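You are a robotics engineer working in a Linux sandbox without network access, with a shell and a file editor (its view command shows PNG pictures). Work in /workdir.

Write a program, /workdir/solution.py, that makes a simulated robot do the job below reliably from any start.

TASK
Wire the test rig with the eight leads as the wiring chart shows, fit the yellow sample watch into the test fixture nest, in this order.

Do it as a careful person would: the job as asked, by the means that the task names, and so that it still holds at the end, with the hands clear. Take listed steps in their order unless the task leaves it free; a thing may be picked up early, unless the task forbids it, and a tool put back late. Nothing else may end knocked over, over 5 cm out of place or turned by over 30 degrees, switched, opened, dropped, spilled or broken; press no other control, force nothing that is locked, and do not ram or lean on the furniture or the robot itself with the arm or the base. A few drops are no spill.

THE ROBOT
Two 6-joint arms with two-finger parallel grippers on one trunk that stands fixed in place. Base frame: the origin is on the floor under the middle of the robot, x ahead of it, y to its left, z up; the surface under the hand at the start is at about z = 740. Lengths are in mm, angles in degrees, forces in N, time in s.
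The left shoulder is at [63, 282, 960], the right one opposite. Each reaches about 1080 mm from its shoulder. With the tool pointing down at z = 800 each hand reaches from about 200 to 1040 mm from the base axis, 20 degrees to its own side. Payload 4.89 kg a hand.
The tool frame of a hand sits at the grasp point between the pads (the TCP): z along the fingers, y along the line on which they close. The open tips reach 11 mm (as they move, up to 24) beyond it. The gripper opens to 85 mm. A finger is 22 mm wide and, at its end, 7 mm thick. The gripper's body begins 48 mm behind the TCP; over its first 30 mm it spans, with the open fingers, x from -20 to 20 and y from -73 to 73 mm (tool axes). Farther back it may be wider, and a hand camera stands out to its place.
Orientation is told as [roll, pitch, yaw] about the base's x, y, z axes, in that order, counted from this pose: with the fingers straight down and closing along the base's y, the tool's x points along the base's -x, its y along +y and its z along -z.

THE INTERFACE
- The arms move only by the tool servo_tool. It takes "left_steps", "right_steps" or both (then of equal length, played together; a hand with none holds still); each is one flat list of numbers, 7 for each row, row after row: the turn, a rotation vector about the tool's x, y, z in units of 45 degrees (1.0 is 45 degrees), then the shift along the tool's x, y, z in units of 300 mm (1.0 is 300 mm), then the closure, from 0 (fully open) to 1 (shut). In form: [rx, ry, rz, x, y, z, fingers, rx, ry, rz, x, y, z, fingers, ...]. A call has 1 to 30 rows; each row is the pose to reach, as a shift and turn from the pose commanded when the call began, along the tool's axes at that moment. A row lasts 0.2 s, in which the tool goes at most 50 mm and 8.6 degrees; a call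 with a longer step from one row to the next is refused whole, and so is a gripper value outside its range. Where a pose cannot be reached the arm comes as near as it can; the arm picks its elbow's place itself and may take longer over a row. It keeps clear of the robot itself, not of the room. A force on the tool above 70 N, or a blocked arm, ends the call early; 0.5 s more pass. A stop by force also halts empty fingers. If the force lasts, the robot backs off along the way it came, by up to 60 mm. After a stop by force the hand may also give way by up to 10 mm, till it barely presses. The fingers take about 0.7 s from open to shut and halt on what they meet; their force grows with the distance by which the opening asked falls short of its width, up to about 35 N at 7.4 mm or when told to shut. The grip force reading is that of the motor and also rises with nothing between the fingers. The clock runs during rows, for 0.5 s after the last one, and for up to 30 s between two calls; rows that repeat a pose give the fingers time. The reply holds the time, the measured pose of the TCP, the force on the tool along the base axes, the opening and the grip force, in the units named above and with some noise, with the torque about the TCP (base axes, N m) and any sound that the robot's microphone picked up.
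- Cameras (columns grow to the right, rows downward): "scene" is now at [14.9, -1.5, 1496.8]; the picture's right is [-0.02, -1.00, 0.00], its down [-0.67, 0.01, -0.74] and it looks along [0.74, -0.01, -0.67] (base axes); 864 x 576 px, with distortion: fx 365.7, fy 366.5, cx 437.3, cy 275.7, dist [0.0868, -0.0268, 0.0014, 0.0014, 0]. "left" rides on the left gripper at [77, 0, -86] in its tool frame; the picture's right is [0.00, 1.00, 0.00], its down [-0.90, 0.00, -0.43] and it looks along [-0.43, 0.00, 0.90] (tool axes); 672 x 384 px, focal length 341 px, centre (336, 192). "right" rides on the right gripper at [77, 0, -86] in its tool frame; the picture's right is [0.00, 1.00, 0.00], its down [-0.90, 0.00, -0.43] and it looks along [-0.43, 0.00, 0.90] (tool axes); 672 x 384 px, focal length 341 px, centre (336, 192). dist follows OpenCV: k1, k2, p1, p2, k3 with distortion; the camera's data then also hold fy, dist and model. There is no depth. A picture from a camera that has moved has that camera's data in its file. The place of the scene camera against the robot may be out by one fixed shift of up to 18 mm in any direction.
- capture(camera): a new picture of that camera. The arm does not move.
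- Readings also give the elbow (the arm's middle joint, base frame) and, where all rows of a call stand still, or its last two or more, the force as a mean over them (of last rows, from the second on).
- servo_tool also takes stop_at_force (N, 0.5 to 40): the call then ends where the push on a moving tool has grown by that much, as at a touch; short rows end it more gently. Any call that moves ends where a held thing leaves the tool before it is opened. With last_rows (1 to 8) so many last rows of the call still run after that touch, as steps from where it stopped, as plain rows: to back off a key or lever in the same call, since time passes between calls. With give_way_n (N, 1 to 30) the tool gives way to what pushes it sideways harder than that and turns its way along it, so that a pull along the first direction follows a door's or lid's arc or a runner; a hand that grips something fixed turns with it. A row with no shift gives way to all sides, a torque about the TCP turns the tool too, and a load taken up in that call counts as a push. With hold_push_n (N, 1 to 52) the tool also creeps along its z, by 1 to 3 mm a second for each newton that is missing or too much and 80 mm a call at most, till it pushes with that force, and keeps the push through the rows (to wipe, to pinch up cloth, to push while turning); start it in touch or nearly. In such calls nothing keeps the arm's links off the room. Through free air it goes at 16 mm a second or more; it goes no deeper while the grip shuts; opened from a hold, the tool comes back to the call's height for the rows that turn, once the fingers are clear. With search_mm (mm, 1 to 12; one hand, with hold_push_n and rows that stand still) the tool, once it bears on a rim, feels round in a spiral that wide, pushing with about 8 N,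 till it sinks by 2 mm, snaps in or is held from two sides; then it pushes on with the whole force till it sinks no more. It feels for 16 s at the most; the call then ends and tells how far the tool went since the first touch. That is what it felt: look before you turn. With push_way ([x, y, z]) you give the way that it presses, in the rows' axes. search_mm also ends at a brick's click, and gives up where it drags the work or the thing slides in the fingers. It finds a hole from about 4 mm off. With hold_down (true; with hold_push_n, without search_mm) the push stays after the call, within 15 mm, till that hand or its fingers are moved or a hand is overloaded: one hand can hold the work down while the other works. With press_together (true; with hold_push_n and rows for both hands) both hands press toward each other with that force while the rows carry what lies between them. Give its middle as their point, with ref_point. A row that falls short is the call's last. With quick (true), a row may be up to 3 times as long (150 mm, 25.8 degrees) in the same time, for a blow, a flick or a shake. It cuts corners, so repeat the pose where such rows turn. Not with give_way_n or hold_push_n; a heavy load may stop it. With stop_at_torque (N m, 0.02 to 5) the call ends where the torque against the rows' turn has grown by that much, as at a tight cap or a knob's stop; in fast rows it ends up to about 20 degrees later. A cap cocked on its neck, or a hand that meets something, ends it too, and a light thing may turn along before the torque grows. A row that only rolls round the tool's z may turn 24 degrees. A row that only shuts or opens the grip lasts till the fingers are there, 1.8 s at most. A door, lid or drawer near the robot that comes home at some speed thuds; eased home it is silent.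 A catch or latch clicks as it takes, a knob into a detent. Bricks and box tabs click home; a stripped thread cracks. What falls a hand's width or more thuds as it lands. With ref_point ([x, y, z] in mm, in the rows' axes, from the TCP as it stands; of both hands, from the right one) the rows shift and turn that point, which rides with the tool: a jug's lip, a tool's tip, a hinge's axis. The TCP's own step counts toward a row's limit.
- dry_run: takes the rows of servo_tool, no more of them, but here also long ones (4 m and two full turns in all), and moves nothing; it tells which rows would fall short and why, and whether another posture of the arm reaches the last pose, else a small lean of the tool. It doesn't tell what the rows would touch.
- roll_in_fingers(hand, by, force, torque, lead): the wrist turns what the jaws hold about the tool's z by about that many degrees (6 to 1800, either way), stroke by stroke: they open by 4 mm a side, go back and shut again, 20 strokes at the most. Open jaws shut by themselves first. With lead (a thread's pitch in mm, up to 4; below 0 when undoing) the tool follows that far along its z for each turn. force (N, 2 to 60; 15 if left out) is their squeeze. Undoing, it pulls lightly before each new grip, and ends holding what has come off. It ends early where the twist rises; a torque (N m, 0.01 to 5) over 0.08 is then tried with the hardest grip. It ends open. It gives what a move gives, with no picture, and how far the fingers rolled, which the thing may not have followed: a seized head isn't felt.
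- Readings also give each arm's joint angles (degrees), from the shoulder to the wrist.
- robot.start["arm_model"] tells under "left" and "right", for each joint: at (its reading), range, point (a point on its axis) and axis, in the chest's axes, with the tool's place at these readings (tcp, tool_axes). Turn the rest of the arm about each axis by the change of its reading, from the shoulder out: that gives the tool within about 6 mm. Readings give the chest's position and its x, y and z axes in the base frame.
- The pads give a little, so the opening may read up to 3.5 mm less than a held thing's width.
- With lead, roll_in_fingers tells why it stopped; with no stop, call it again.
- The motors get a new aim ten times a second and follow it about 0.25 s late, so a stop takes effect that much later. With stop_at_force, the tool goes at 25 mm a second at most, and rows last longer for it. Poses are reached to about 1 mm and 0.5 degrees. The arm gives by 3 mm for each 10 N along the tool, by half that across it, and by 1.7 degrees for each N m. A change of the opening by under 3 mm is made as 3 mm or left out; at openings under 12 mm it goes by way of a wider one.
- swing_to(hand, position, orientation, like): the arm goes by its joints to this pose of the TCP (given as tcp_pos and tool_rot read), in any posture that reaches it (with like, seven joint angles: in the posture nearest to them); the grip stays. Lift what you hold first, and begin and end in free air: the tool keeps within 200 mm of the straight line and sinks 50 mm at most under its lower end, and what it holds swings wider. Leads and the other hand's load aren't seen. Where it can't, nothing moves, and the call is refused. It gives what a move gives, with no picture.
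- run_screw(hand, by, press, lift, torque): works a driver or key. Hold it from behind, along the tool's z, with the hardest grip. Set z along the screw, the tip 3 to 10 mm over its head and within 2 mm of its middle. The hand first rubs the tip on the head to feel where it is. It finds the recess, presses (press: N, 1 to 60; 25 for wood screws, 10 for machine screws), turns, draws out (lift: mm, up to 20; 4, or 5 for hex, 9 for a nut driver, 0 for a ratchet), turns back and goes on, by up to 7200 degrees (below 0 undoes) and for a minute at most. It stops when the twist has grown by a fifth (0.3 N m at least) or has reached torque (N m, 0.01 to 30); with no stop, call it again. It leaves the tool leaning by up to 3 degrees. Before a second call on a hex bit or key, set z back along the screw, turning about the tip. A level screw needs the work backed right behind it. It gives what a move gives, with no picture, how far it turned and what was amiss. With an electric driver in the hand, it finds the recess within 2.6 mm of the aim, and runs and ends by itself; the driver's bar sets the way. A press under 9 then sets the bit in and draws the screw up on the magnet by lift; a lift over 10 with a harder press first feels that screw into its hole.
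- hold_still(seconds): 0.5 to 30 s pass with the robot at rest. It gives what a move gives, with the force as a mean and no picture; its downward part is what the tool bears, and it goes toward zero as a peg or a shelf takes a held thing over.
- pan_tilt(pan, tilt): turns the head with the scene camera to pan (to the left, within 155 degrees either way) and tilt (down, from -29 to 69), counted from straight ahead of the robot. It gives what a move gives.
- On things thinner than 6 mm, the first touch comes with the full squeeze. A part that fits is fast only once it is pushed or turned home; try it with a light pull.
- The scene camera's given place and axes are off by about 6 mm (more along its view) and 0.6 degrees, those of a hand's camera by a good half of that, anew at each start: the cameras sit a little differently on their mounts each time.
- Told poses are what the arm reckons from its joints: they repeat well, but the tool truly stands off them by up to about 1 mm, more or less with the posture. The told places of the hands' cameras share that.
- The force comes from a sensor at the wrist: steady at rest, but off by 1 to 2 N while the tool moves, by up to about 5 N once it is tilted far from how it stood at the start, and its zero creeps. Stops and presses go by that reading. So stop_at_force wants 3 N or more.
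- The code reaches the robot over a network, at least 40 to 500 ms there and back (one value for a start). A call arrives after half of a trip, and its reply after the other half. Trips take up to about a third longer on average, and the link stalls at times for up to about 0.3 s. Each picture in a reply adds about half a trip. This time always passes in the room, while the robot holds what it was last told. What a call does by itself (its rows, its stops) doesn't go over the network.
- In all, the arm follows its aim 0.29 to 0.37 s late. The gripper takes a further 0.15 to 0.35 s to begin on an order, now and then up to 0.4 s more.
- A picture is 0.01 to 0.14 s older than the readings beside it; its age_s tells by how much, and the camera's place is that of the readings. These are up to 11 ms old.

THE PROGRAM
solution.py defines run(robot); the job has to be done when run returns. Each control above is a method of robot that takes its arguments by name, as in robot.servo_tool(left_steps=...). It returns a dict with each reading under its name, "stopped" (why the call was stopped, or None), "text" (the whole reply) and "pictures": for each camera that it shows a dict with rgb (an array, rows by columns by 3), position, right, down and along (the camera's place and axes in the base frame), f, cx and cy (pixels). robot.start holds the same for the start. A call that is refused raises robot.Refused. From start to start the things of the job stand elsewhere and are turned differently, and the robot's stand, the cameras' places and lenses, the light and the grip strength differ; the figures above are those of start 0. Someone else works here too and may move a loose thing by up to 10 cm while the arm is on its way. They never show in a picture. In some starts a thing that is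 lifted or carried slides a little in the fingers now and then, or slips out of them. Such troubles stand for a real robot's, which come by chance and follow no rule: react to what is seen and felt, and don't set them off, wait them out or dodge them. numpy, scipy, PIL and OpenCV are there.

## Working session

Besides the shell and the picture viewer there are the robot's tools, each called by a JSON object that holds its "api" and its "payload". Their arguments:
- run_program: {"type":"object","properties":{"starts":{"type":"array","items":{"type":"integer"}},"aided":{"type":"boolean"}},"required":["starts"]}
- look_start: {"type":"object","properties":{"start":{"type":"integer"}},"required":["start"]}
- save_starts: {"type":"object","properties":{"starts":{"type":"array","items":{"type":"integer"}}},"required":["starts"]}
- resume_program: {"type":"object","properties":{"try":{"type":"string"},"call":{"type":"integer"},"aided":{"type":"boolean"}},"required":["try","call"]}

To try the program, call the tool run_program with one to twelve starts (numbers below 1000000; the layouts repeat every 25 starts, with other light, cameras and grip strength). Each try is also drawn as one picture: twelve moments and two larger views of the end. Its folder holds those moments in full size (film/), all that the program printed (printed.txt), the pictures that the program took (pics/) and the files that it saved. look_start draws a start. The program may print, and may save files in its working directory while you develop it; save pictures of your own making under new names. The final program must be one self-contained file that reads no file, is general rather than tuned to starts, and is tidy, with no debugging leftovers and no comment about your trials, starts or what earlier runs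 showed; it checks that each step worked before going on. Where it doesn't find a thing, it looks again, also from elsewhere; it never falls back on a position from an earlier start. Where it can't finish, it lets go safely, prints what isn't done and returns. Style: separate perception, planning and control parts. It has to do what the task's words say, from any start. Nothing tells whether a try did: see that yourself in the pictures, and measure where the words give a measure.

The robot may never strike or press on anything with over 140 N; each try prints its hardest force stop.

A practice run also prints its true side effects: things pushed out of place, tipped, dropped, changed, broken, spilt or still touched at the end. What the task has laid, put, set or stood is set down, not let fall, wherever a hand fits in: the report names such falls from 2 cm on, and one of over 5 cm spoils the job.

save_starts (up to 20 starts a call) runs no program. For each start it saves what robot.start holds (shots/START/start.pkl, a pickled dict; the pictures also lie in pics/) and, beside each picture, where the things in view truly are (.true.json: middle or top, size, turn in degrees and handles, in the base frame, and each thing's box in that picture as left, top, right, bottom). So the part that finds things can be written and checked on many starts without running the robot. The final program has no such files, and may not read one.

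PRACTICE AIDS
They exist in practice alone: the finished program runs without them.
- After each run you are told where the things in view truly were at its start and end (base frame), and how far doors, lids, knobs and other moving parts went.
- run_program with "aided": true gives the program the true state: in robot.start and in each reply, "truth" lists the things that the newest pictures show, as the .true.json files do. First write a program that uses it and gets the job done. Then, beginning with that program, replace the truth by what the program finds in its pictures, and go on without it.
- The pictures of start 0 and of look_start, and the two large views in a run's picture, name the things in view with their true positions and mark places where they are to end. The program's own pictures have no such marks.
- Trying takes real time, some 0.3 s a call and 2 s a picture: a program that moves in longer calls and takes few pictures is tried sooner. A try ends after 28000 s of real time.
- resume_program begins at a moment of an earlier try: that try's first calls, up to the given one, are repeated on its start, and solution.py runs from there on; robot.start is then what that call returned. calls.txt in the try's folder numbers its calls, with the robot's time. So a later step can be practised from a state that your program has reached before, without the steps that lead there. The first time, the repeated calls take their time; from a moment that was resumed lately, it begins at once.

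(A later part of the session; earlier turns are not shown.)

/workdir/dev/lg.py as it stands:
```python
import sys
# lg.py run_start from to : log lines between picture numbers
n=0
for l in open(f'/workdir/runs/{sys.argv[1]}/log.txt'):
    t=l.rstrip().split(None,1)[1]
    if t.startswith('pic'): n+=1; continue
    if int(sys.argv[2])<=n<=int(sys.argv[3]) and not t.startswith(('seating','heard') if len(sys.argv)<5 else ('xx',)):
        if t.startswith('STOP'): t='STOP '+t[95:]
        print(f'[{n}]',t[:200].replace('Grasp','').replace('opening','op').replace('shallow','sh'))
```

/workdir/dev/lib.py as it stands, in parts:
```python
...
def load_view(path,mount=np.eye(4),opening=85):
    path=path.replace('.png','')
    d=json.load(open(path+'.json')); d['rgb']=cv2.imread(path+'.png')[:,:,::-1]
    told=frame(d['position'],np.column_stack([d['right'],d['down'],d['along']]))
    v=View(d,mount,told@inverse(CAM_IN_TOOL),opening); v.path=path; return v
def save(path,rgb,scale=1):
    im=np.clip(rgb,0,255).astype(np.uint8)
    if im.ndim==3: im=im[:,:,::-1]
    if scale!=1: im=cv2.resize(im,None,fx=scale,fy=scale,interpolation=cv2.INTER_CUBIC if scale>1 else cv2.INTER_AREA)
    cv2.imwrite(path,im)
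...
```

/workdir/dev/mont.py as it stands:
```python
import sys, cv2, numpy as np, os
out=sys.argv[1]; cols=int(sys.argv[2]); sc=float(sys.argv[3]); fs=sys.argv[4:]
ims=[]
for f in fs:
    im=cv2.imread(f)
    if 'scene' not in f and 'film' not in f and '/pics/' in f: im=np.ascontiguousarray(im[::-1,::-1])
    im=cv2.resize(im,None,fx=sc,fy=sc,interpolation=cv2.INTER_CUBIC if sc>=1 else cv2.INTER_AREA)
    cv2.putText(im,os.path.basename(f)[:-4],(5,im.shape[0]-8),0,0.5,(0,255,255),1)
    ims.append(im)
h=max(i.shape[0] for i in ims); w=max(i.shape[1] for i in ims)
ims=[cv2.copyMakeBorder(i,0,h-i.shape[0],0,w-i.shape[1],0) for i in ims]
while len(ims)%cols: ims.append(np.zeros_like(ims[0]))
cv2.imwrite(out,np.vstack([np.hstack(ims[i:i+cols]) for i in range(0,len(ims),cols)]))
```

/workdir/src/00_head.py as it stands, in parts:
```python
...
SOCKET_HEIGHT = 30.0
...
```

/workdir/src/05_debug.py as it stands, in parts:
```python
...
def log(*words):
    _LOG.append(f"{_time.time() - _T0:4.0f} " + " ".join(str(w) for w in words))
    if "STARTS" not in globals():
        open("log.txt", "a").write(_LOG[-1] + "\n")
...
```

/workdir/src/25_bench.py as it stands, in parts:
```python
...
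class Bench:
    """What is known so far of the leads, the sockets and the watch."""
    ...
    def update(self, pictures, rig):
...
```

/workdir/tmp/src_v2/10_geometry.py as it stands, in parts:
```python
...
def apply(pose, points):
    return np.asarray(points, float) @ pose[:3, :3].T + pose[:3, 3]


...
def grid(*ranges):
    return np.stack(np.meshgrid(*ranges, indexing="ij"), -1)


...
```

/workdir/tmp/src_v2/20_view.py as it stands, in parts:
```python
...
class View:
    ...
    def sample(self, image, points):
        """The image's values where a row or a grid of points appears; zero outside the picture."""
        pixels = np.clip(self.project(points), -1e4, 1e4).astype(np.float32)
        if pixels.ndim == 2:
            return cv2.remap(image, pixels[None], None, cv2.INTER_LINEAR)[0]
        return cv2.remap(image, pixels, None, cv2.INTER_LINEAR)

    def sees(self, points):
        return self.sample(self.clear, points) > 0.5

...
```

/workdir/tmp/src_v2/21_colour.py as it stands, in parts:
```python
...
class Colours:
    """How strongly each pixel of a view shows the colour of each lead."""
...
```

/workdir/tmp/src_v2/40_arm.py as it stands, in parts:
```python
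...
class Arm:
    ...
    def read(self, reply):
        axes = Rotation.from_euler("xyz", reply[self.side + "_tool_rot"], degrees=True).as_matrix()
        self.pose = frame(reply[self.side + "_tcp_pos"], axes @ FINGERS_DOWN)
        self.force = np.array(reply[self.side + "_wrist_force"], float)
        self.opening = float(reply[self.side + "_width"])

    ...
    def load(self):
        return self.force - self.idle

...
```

{"api": "run_program", "payload": {"starts": [26,27,35]}}

```text
start 26: the program ran to its end; ended at 495 s after 197 calls; force stops 0; side effects: none; picture: runs/013_start26/film.png
truly, at the start (base frame, mm): red lead middle [769.0, 302.0, 743.0]; red plug middle [677.0, 341.0, 747.0], turned -115.0 degrees; red plug middle [658.0, 301.0, 747.0], turned -115.0 degrees; black lead middle [844.0, 143.0, 743.0]; black plug middle [745.0, 169.0, 747.0], turned -79.0 degrees; black plug middle [753.0, 126.0, 747.0], turned -79.0 degrees; yellow lead middle [858.0, 403.0, 743.0]; yellow plug middle [786.0, 368.0, 747.0], turned -89.0 degrees; yellow plug middle [787.0, 324.0, 747.0], turned -89.0 degrees; orange lead middle [833.0, 243.0, 744.0]; orange plug middle [728.0, 265.0, 747.0], turned -72.0 degrees; orange plug middle [741.0, 223.0, 747.0], turned -72.0 degrees; blue lead middle [826.0, -151.0, 743.0]; blue plug middle [716.0, -128.0, 747.0], turned -83.0 degrees; blue plug middle [721.0, -172.0, 747.0], turned -83.0 degrees; white lead middle [844.0, 2.0, 744.0]
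truly, at the end (base frame, mm): red lead middle [769.0, 302.0, 743.0]; red plug middle [677.0, 341.0, 747.0], turned -115.0 degrees; red plug middle [658.0, 301.0, 747.0], turned -115.0 degrees; black lead middle [844.0, 143.0, 743.0]; black plug middle [745.0, 169.0, 747.0], turned -79.0 degrees; black plug middle [753.0, 125.0, 747.0], turned -79.0 degrees; yellow lead middle [858.0, 403.0, 743.0]; yellow plug middle [786.0, 368.0, 747.0], turned -89.0 degrees; yellow plug middle [787.0, 324.0, 747.0], turned -89.0 degrees; orange lead middle [833.0, 243.0, 744.0]; orange plug middle [728.0, 265.0, 747.0], turned -72.0 degrees; orange plug middle [741.0, 223.0, 747.0], turned -72.0 degrees; blue lead middle [826.0, -151.0, 743.0]; blue plug middle [716.0, -128.0, 747.0], turned -83.0 degrees; blue plug middle [721.0, -172.0, 747.0], turned -83.0 degrees; white lead middle [740.0, 48.0, 744.0]
Not done: the red lead is not home in supply +; the red lead is not home in meter in; the black lead is not home in supply -; the black lead is not home in fixture bat-; the yellow lead is not home in supply 5 V; the yellow lead is not home in fixture chg; the orange lead is not home in meter out; the orange lead is not home in fixture bat+; the blue lead is not home in logger data; the blue lead is not home in fixture data; the white lead is not home in logger clk; the white lead is not home in fixture clk; the green lead is not home in tester out; the watch is not in its nest

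start 27: the program ran to its end; ended at 437 s after 179 calls; force stops 0; side effects: none; picture: runs/013_start27/film.png
truly, at the start (base frame, mm): red lead middle [851.0, 226.0, 743.0]; red plug middle [766.0, 263.0, 747.0], turned -68.0 degrees; red plug middle [782.0, 223.0, 747.0], turned -68.0 degrees; black lead middle [775.0, 58.0, 743.0]; black plug middle [663.0, 50.0, 747.0], turned -53.0 degrees; black plug middle [690.0, 15.0, 747.0], turned -53.0 degrees; yellow lead middle [792.0, 327.0, 743.0]; yellow plug middle [698.0, 382.0, 747.0], turned -109.0 degrees; yellow plug middle [684.0, 341.0, 747.0], turned -109.0 degrees; orange lead middle [853.0, 125.0, 743.0]; orange plug middle [766.0, 121.0, 747.0], turned -69.0 degrees; orange plug middle [781.0, 80.0, 747.0], turned -69.0 degrees; blue lead middle [839.0, -253.0, 743.0]; blue plug middle [731.0, -246.0, 747.0], turned -73.0 degrees; blue plug middle [744.0, -288.0, 747.0], turned -73.0 degrees; white lead middle [859.0, -64.0, 743.0]
truly, at the end (base frame, mm): red lead middle [802.0, 296.0, 765.0]; red plug middle [886.0, 372.0, 770.0], turned 90.0 degrees; red plug middle [886.0, 221.0, 770.0], turned -90.0 degrees; black lead middle [775.0, 58.0, 743.0]; black plug middle [663.0, 50.0, 747.0], turned -53.0 degrees; black plug middle [690.0, 15.0, 747.0], turned -53.0 degrees; yellow lead middle [792.0, 327.0, 743.0]; yellow plug middle [698.0, 382.0, 747.0], turned -109.0 degrees; yellow plug middle [684.0, 341.0, 747.0], turned -109.0 degrees; orange lead middle [800.0, 144.0, 754.0]; orange plug middle [886.0, 111.0, 770.0], turned 90.0 degrees; orange plug middle [886.0, 179.0, 770.0], turned 90.0 degrees; blue lead middle [839.0, -253.0, 743.0]; blue plug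 middle [731.0, -246.0, 747.0], turned -73.0 degrees; blue plug middle [744.0, -288.0, 747.0], turned -73.0 degrees; white lead middle [859.0, -64.0, 743.0]
Not done: the black lead is not home in supply -; the black lead is not home in fixture bat-; the yellow lead is not home in supply 5 V; the yellow lead is not home in fixture chg; the blue lead is not home in logger data; the blue lead is not home in fixture data; the white lead is not home in logger clk; the white lead is not home in fixture clk; the green lead is not home in tester out; the green lead is not home in fixture mic; the purple lead is not home in tester in; the purple lead is not home in fixture spk; the watch is not in its nest

start 35: the program ran to its end; ended at 517 s after 216 calls; force stops 0; side effects: none; picture: runs/013_start35/film.png
truly, at the start (base frame, mm): red lead middle [852.0, 185.0, 743.0]; red plug middle [764.0, 224.0, 747.0], turned -98.0 degrees; red plug middle [757.0, 180.0, 747.0], turned -98.0 degrees; black lead middle [801.0, -34.0, 744.0]; black plug middle [699.0, -13.0, 747.0], turned -90.0 degrees; black plug middle [690.0, -54.0, 747.0], turned -91.0 degrees; yellow lead middle [786.0, 305.0, 743.0]; yellow plug middle [686.0, 349.0, 747.0], turned -72.0 degrees; yellow plug middle [700.0, 307.0, 747.0], turned -72.0 degrees; orange lead middle [793.0, 11.0, 744.0]; orange plug middle [726.0, 99.0, 747.0], turned -131.0 degrees; orange plug middle [701.0, 65.0, 747.0], turned -128.0 degrees; blue lead middle [854.0, -316.0, 743.0]; blue plug middle [767.0, -299.0, 747.0], turned -101.0 degrees; blue plug middle [758.0, -342.0, 747.0], turned -101.0 degrees; white lead middle [859.0, -117.0, 747.0]
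truly, at the end (base frame, mm): red lead middle [793.0, 243.0, 751.0]; red plug middle [886.0, 171.0, 770.0], turned 90.0 degrees; red plug middle [886.0, 322.0, 770.0], turned 91.0 degrees; black lead middle [737.0, 67.0, 743.0]; black plug middle [678.0, -8.0, 747.0], turned -18.0 degrees; black plug middle [692.0, -41.0, 747.0], turned -29.0 degrees; yellow lead middle [812.0, 117.0, 759.0]; yellow plug middle [886.0, -23.0, 770.0], turned 89.0 degrees; yellow plug middle [886.0, 238.0, 770.0], turned 90.0 degrees; orange lead middle [805.0, 123.0, 766.0]; orange plug middle [886.0, 129.0, 769.0], turned -90.0 degrees; orange plug middle [886.0, 61.0, 770.0], turned 90.0 degrees; blue lead middle [854.0, -316.0, 743.0]; blue plug middle [767.0, -299.0, 747.0], turned -101.0 degrees; blue plug middle [758.0, -342.0, 747.0], turned -101.0 degrees; white lead middle [859.0, -117.0, 746.0]
Not done: the black lead is not home in supply -; the black lead is not home in fixture bat-; the blue lead is not home in logger data; the blue lead is not home in fixture data; the white lead is not home in logger clk; the white lead is not home in fixture clk; the green lead is not home in tester out; the green lead is not home in fixture mic; the purple lead is not home in tester in; the purple lead is not home in fixture spk; the watch is not in its nest
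```

```bash
cd /workdir; python3 dev/lg.py 013_start26 20 200 | grep -v "poke\|push\| fit \|width\| down \|held" | cut -c1-230
```

```text
[24] watch 0.61 [871.2 543.4 769. ]
[24] survey left red(677,341,155) red(658,301,155) bla(745,169,-170) bla(753,126,-170) yel(788,324,-178) yel(787,369,-179) ora(741,225,-162) ora(728,267,-162) blu(723,-170,-173) blu(718,-126,-173) whi(759,
[24] needs {'red': (['ora', 'yel'], ['yel']), 'bla': (['whi'], ['yel']), 'yel': ([], []), 'ora': (['yel'], []), 'blu': (['whi'], ['bla', 'whi']), 'whi': ([], ['blu']), 'gre': ([], ['whi']), 'pur': ([], [])
[24] PLUG purple [672.3 -91.6 746.3] -176 -> tester in right 0.6
[24] astray [2.  0.6 2.2] [0.2 0.1 0.3]
[25] seen [672.2 -92.4 747.4] -176 0.97 moved [-0.1 -0.8  1. ]
[25] grasp (twist=0.0, lean=4.0, along=-3.0, op=24.0, sh=False, direct=True, cost=0.2) False []
[26] STOP  [676.6 -91.9 765.1] [-0.1  0.   0.2]
[26] tail to [680.  -17.7 747.5] 122 0.42
[30] PLUG purple [680.  -17.7 747.5] 122 -> fixture spk right 0.2
[31] seen [671.8   3.9 747.5] 114 0.96 moved [-8.2 21.6  0. ]
[32] seen [671.8   3.8 747.5] 114 0.97 moved [ 0. -0.  0.]
[32] grasp (twist=0.0, lean=4.0, along=-3.0, op=18.0, sh=False, direct=True, cost=3.56) False []
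[33] STOP  [673.7   2.  772.1] [ 0.9 -0.3  1.9]
[38] survey right red(658,301,155) red(677,341,155) bla(745,169,-170) bla(753,126,-169) yel(787,369,-179) yel(789,325,180) ora(743,224,-162) ora(729,266,-162) blu(724,-170,-173) blu(718,-126,-173) whi(744,
[38] PLUG purple [671.3   5.1 747.5] 124 -> fixture spk right 3.7
[39] seen [671.1   4.7 747.5] 123 0.97 moved [-0.2 -0.4  0. ]
[39] grasp (twist=0.0, lean=4.0, along=-3.0, op=18.0, sh=False, direct=True, cost=1.5599999999999998) False []
[40] STOP  [673.8   0.8 771.7] [1.3 1.1 1.6]
[45] survey right red(658,301,155) red(677,341,155) bla(745,169,-169) bla(753,126,-169) yel(787,368,-179) yel(789,325,-180) ora(742,224,-162) ora(729,266,-162) blu(724,-170,-173) blu(719,-127,-173) whi(745
[45] REWORK tester in
[45] unplug [ 0.9  3.2 -0.5] 14.0
[46] tail to [696.8 -60.5 747.4] 124 1.97
[47] astray [-0.7  1.7 -0.9] [ 0.  -0.8  1. ]
[50] PLUG purple [696.8 -60.5 747.4] 124 -> fixture spk right 0.2
[51] seen [665.3 -57.5 747.4] 94 0.97 moved [-31.5   2.9   0. ]
[52] seen [665.6 -57.6 747.4] 93 0.97 moved [ 0.2 -0.1 -0. ]
[52] grasp (twist=0.0, lean=4.0, along=-3.0, op=24.0, sh=False, direct=True, cost=0.2) False []
[58] survey right red(658,301,155) red(677,341,155) bla(753,126,-169) bla(745,169,-169) yel(787,368,-179) yel(789,325,-180) ora(743,225,-162) ora(729,266,-162) blu(724,-170,-173) blu(719,-127,-173) whi(746
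[58] needs {'red': (['bla', 'ora'], ['yel']), 'bla': (['yel'], ['yel']), 'yel': ([], []), 'ora': (['bla'], ['bla']), 'blu': ([], ['bla', 'whi']), 'whi': (['bla'], ['blu']), 'gre': ([], [])}
[58] PLUG green [ 734.4 -305.1  747. ] 144 -> fixture mic right 0.5
[59] seen [ 734.1 -305.4  747. ] 144 0.97 moved [-0.3 -0.3  0. ]
[59] grasp (twist=0.0, lean=8.0, along=-3.0, op=24.0, sh=False, direct=True, cost=0.4) False []
[60] tail to [ 733.7 -298.   747.1] -108 0.13
[64] astray [0.4 0.2 2.1] [-0.5  0.   0.1]
```

View /workdir/runs/013_start26/covers.png

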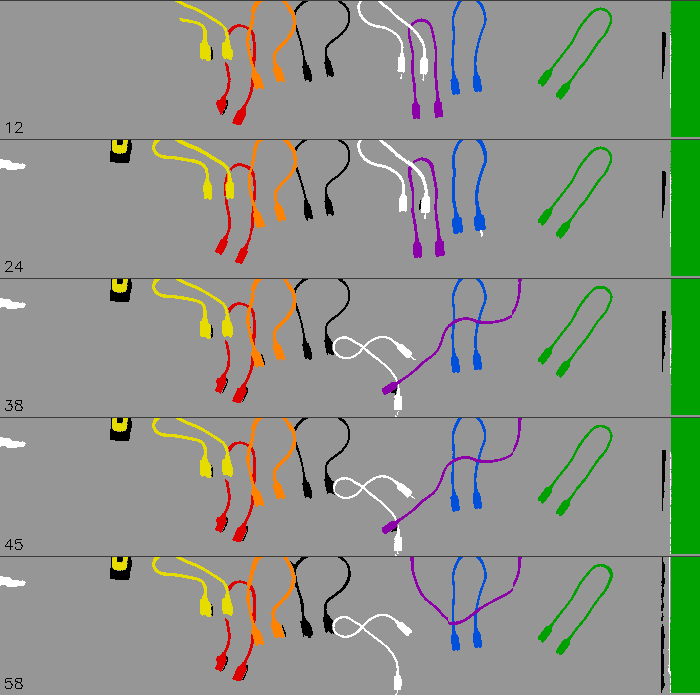

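```bash
cd /workdir; for s in 27 35; do python3 dev/lg.py 013_start$s 20 200 | grep -v "poke (0.0, 0.0)\|push 5\| fit \|width\| down \|held\|survey\|astray\|^.... watch\|grasp" | cut -c1-250; done; python3 dev/mont.py tmp/m.png 2 0.9 runs/013_start27/covers.png runs/013_start35/covers.png
```

```text
[24] needs {'red': ([], []), 'bla': (['ora'], ['ora', 'red']), 'yel': ([], ['ora', 'red']), 'ora': ([], ['red']), 'blu': ([], ['pur', 'whi']), 'whi': ([], ['pur']), 'gre': ([], ['blu', 'pur', 'whi']), 'pur
[24] PLUG red [767.  263.  746.1] -158 -> supply + left 0.4
[25] seen [766.4 263.3 746.1] -158 0.97 moved [-0.6  0.2 -0. ]
[26] tail to [680.4 130.6 746.2] -122 0.23
[30] PLUG red [680.4 130.6 746.2] -122 -> meter in left 0.2
[31] TROUBLE the red plug is not where it was
[36] PLUG red [713.4 238.  746.1] -128 -> meter in left 0.2
[37] seen [713.6 238.3 746.1] -128 0.98 moved [0.3 0.3 0. ]
[43] needs {'bla': (['ora', 'whi'], ['ora']), 'yel': ([], ['ora']), 'ora': ([], []), 'blu': ([], ['pur', 'whi']), 'whi': ([], ['pur']), 'gre': ([], ['blu', 'pur', 'whi']), 'pur': ([], ['blu', 'whi'])}
[43] PLUG orange [766.9 121.3 746.2] -159 -> fixture bat+ left 0.9
[44] seen [766.2 121.1 746.2] -159 0.97 moved [-0.7 -0.2  0. ]
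[45] tail to [678.9 269.6 746.1] 134 0.74
[49] PLUG orange [678.9 269.6 746.1] 134 -> meter out left 0.2
[50] TROUBLE the orange plug is not where it was
[55] PLUG orange [692.4 233.1 746.1] 101 -> meter out left 0.2
[56] seen [691.9 233.4 746.1] 101 0.98 moved [-0.5  0.3  0. ]
[24] needs {'red': ([], []), 'bla': (['blu', 'ora'], ['red']), 'yel': ([], ['bla', 'red']), 'ora': ([], ['red']), 'blu': ([], ['pur', 'whi']), 'whi': ([], ['pur']), 'gre': ([], ['blu', 'pur']), 'pur': ([],
[24] PLUG red [763.9 224.  747.3] 172 -> meter in left 4.8
[25] seen [763.4 223.9 747.3] 172 0.97 moved [-0.5 -0.1 -0. ]
[26] STOP  [767.6 222.9 764.7] [-0.8  0.2  0.9]
[26] tail to [665.1 291.6 747.3] 144 4.43
[30] PLUG red [665.1 291.6 747.3] 144 -> supply + left 0.2
[31] seen [663.6 278.3 747.3] 112 0.98 moved [ -1.5 -13.3   0. ]
[32] STOP  [665.3 273.9 764.7] [ 0.7 -0.5  0.2]
[37] needs {'bla': (['blu', 'ora', 'pur'], []), 'yel': ([], ['bla']), 'ora': ([], []), 'blu': ([], ['pur', 'whi']), 'whi': ([], ['pur']), 'gre': ([], ['blu', 'pur']), 'pur': ([], ['blu', 'whi'])}
[37] PLUG orange [701.5  64.2 747.2] 141 -> fixture bat+ left 0.7
[38] seen [700.5  65.1 747.2] 141 0.97 moved [-0.9  0.9  0. ]
[39] tail to [676.6 244.9 747.3] 130 0.5
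[43] PLUG orange [676.6 244.9 747.3] 130 -> meter out left 0.2
[44] seen [641.4 239.1 747.3] 104 0.98 moved [-35.2  -5.9   0. ]
[45] seen [641.4 239.4 747.3] 103 0.98 moved [ 0.   0.4 -0. ]
[48] push 8.0 gap -1.2 load [-18.1   2.4   0.5] off [-0.3 -1.3]
[51] needs {'bla': (['blu', 'pur', 'whi'], []), 'yel': ([], []), 'blu': ([], ['pur', 'whi']), 'whi': ([], ['pur']), 'gre': ([], ['blu', 'pur']), 'pur': ([], ['blu', 'whi'])}
[51] PLUG yellow [687.4 349.  747.4] -162 -> fixture chg left 0.5
[52] seen [686.4 348.9 747.4] -162 0.98 moved [-0.9 -0.1  0. ]
[53] tail to [683.  255.2 747.3] 118 0.12
[57] PLUG yellow [683.  255.2 747.3] 118 -> supply 5 V left 0.2
[58] seen [701.9 244.4 747.3] 127 0.98 moved [ 18.9 -10.9   0. ]
[59] seen [701.7 244.6 747.3] 127 0.98 moved [-0.3  0.2 -0. ]
```

View /workdir/tmp/m.png

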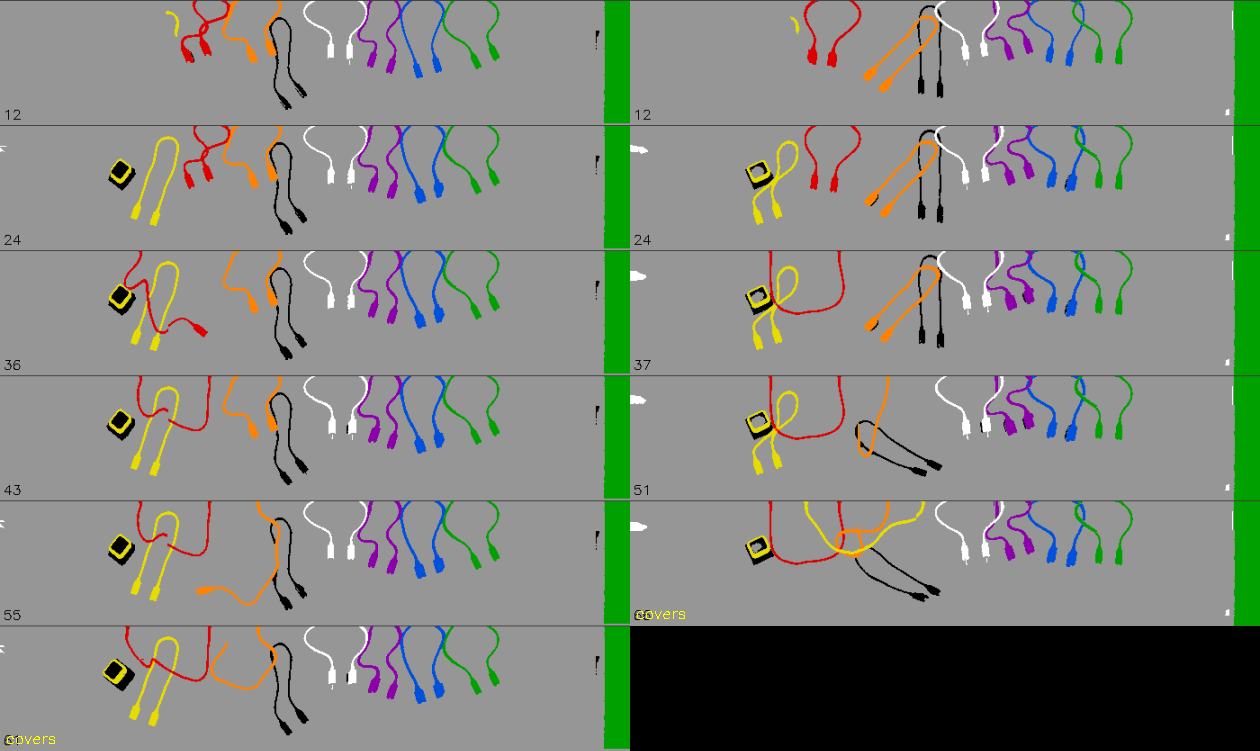

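```bash
cd /workdir; python3 - <<'E'
import glob,cv2,numpy as np
ims=[]
for s in (27,35,26):
    fs=sorted(glob.glob(f'runs/013_start{s}/pics/*_scene.png'))
    for f in fs[1:5]:
        im=cv2.imread(f)[100:340,250:610]; ims.append(cv2.resize(im,None,fx=1.15,fy=1.15,interpolation=cv2.INTER_CUBIC))
cv2.imwrite('tmp/m.png',np.vstack([np.hstack(ims[i:i+3]) for i in range(0,12,3)]))
E
```

```text
(no output)
```

View /workdir/tmp/m.png

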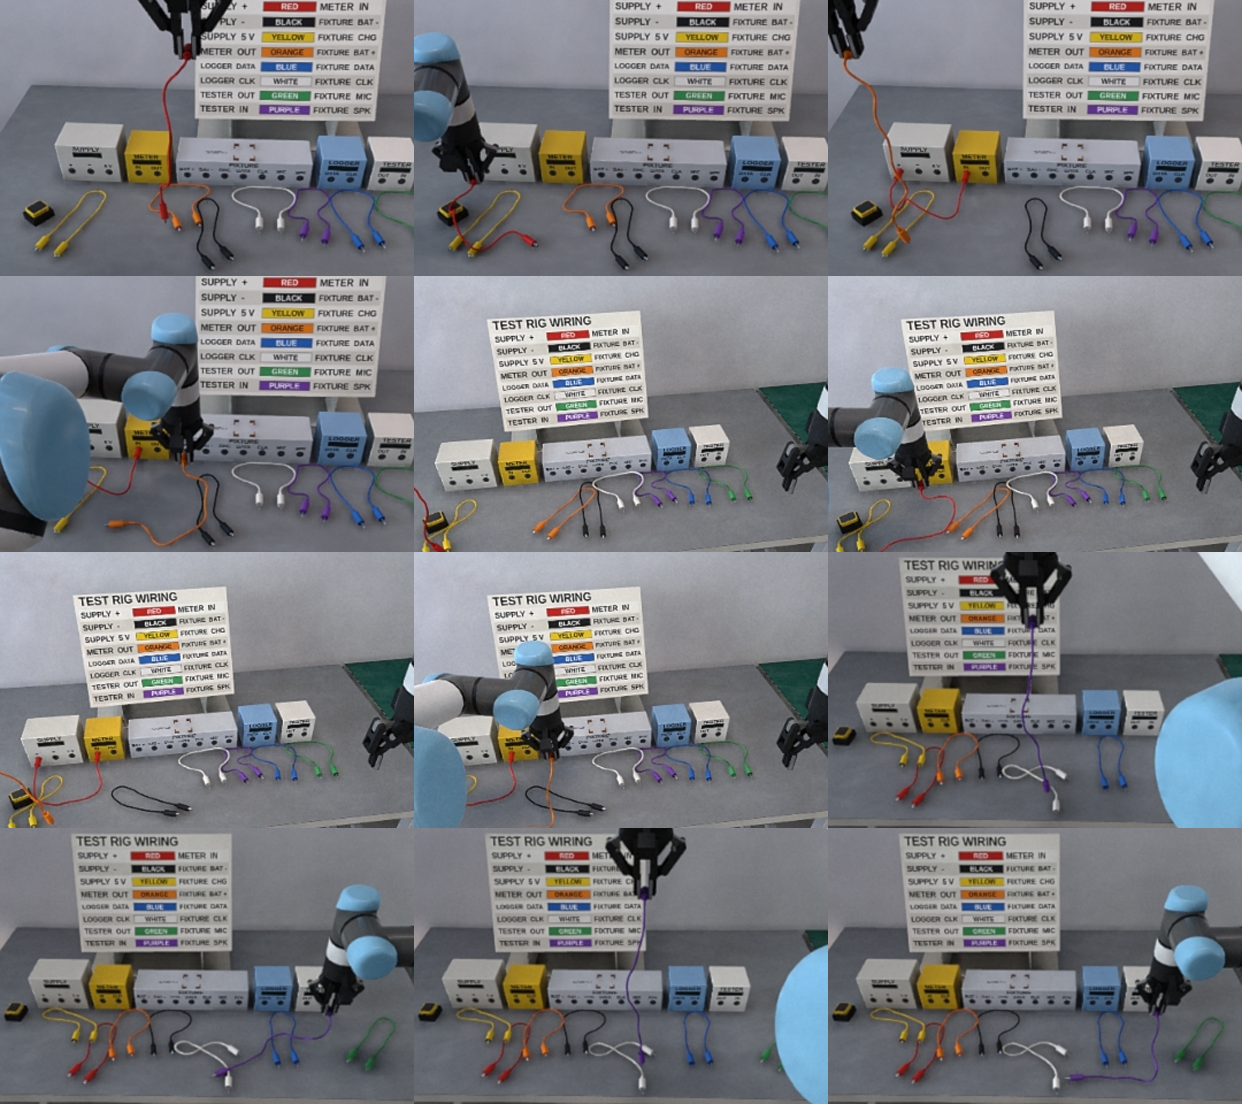

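```bash
cd /workdir; cat >> dev/lib.py <<'E'
def run_pics(run):
    return sorted((f for f in glob.glob(f'/workdir/runs/{run}/pics/*.png') if '/000_' not in f),key=lambda f:int(f.split('/')[-1].split('_')[0]))
def run_picture(run,n,opening=None):
    f=run_pics(run)[n-1]; side='left' if f.endswith('left.png') else 'right'
    rig,mount=np.load(f'/workdir/runs/{run}/{side}_cal.npy')
    if opening is None:
        opening=float([l for l in open(f'/workdir/runs/{run}/log.txt') if l.split()[1]=='pic'][n-1].split()[-1])
    return Colours(load_view(f,mount,opening),rig),rig
def first_bench(run):
    b=Bench()
    for ns in (range(8,13),range(20,25)):
        P=[run_picture(run,n) for n in ns]; b.update([p for p,_ in P],P[0][1])
    return b,P[0][1]
def top_view(run,ns,scale=1.0,ys=(500,-500),xs=(10,-280)):
    best=None
    for n in ns:
        p,rig=run_picture(run,n)
        cells=apply(rig,grid(np.arange(xs[0],xs[1],-1/scale),np.arange(ys[0],ys[1],-1/scale),[2-SOCKET_HEIGHT])[:,:,0])
        d=np.where(p.view.sees(cells),np.linalg.norm(cells-p.view.eye,axis=-1),np.inf); im=p.view.sample(p.view.rgb,cells)
        if best is None: best,out=d,im
        else: out[d<best]=im[d<best]; best=np.minimum(best,d)
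    return out
E
cat > dev/t20.py <<'E'
exec(open('/workdir/dev/lib.py').read())
save('/workdir/tmp/m.png',np.vstack([top_view(f'013_start{s}',[*range(8,13),*range(20,25)],1.3,(470,-470),(5,-255)) for s in (26,27,35)]))
E
python3 dev/t20.py
```

```text
(no output)
```

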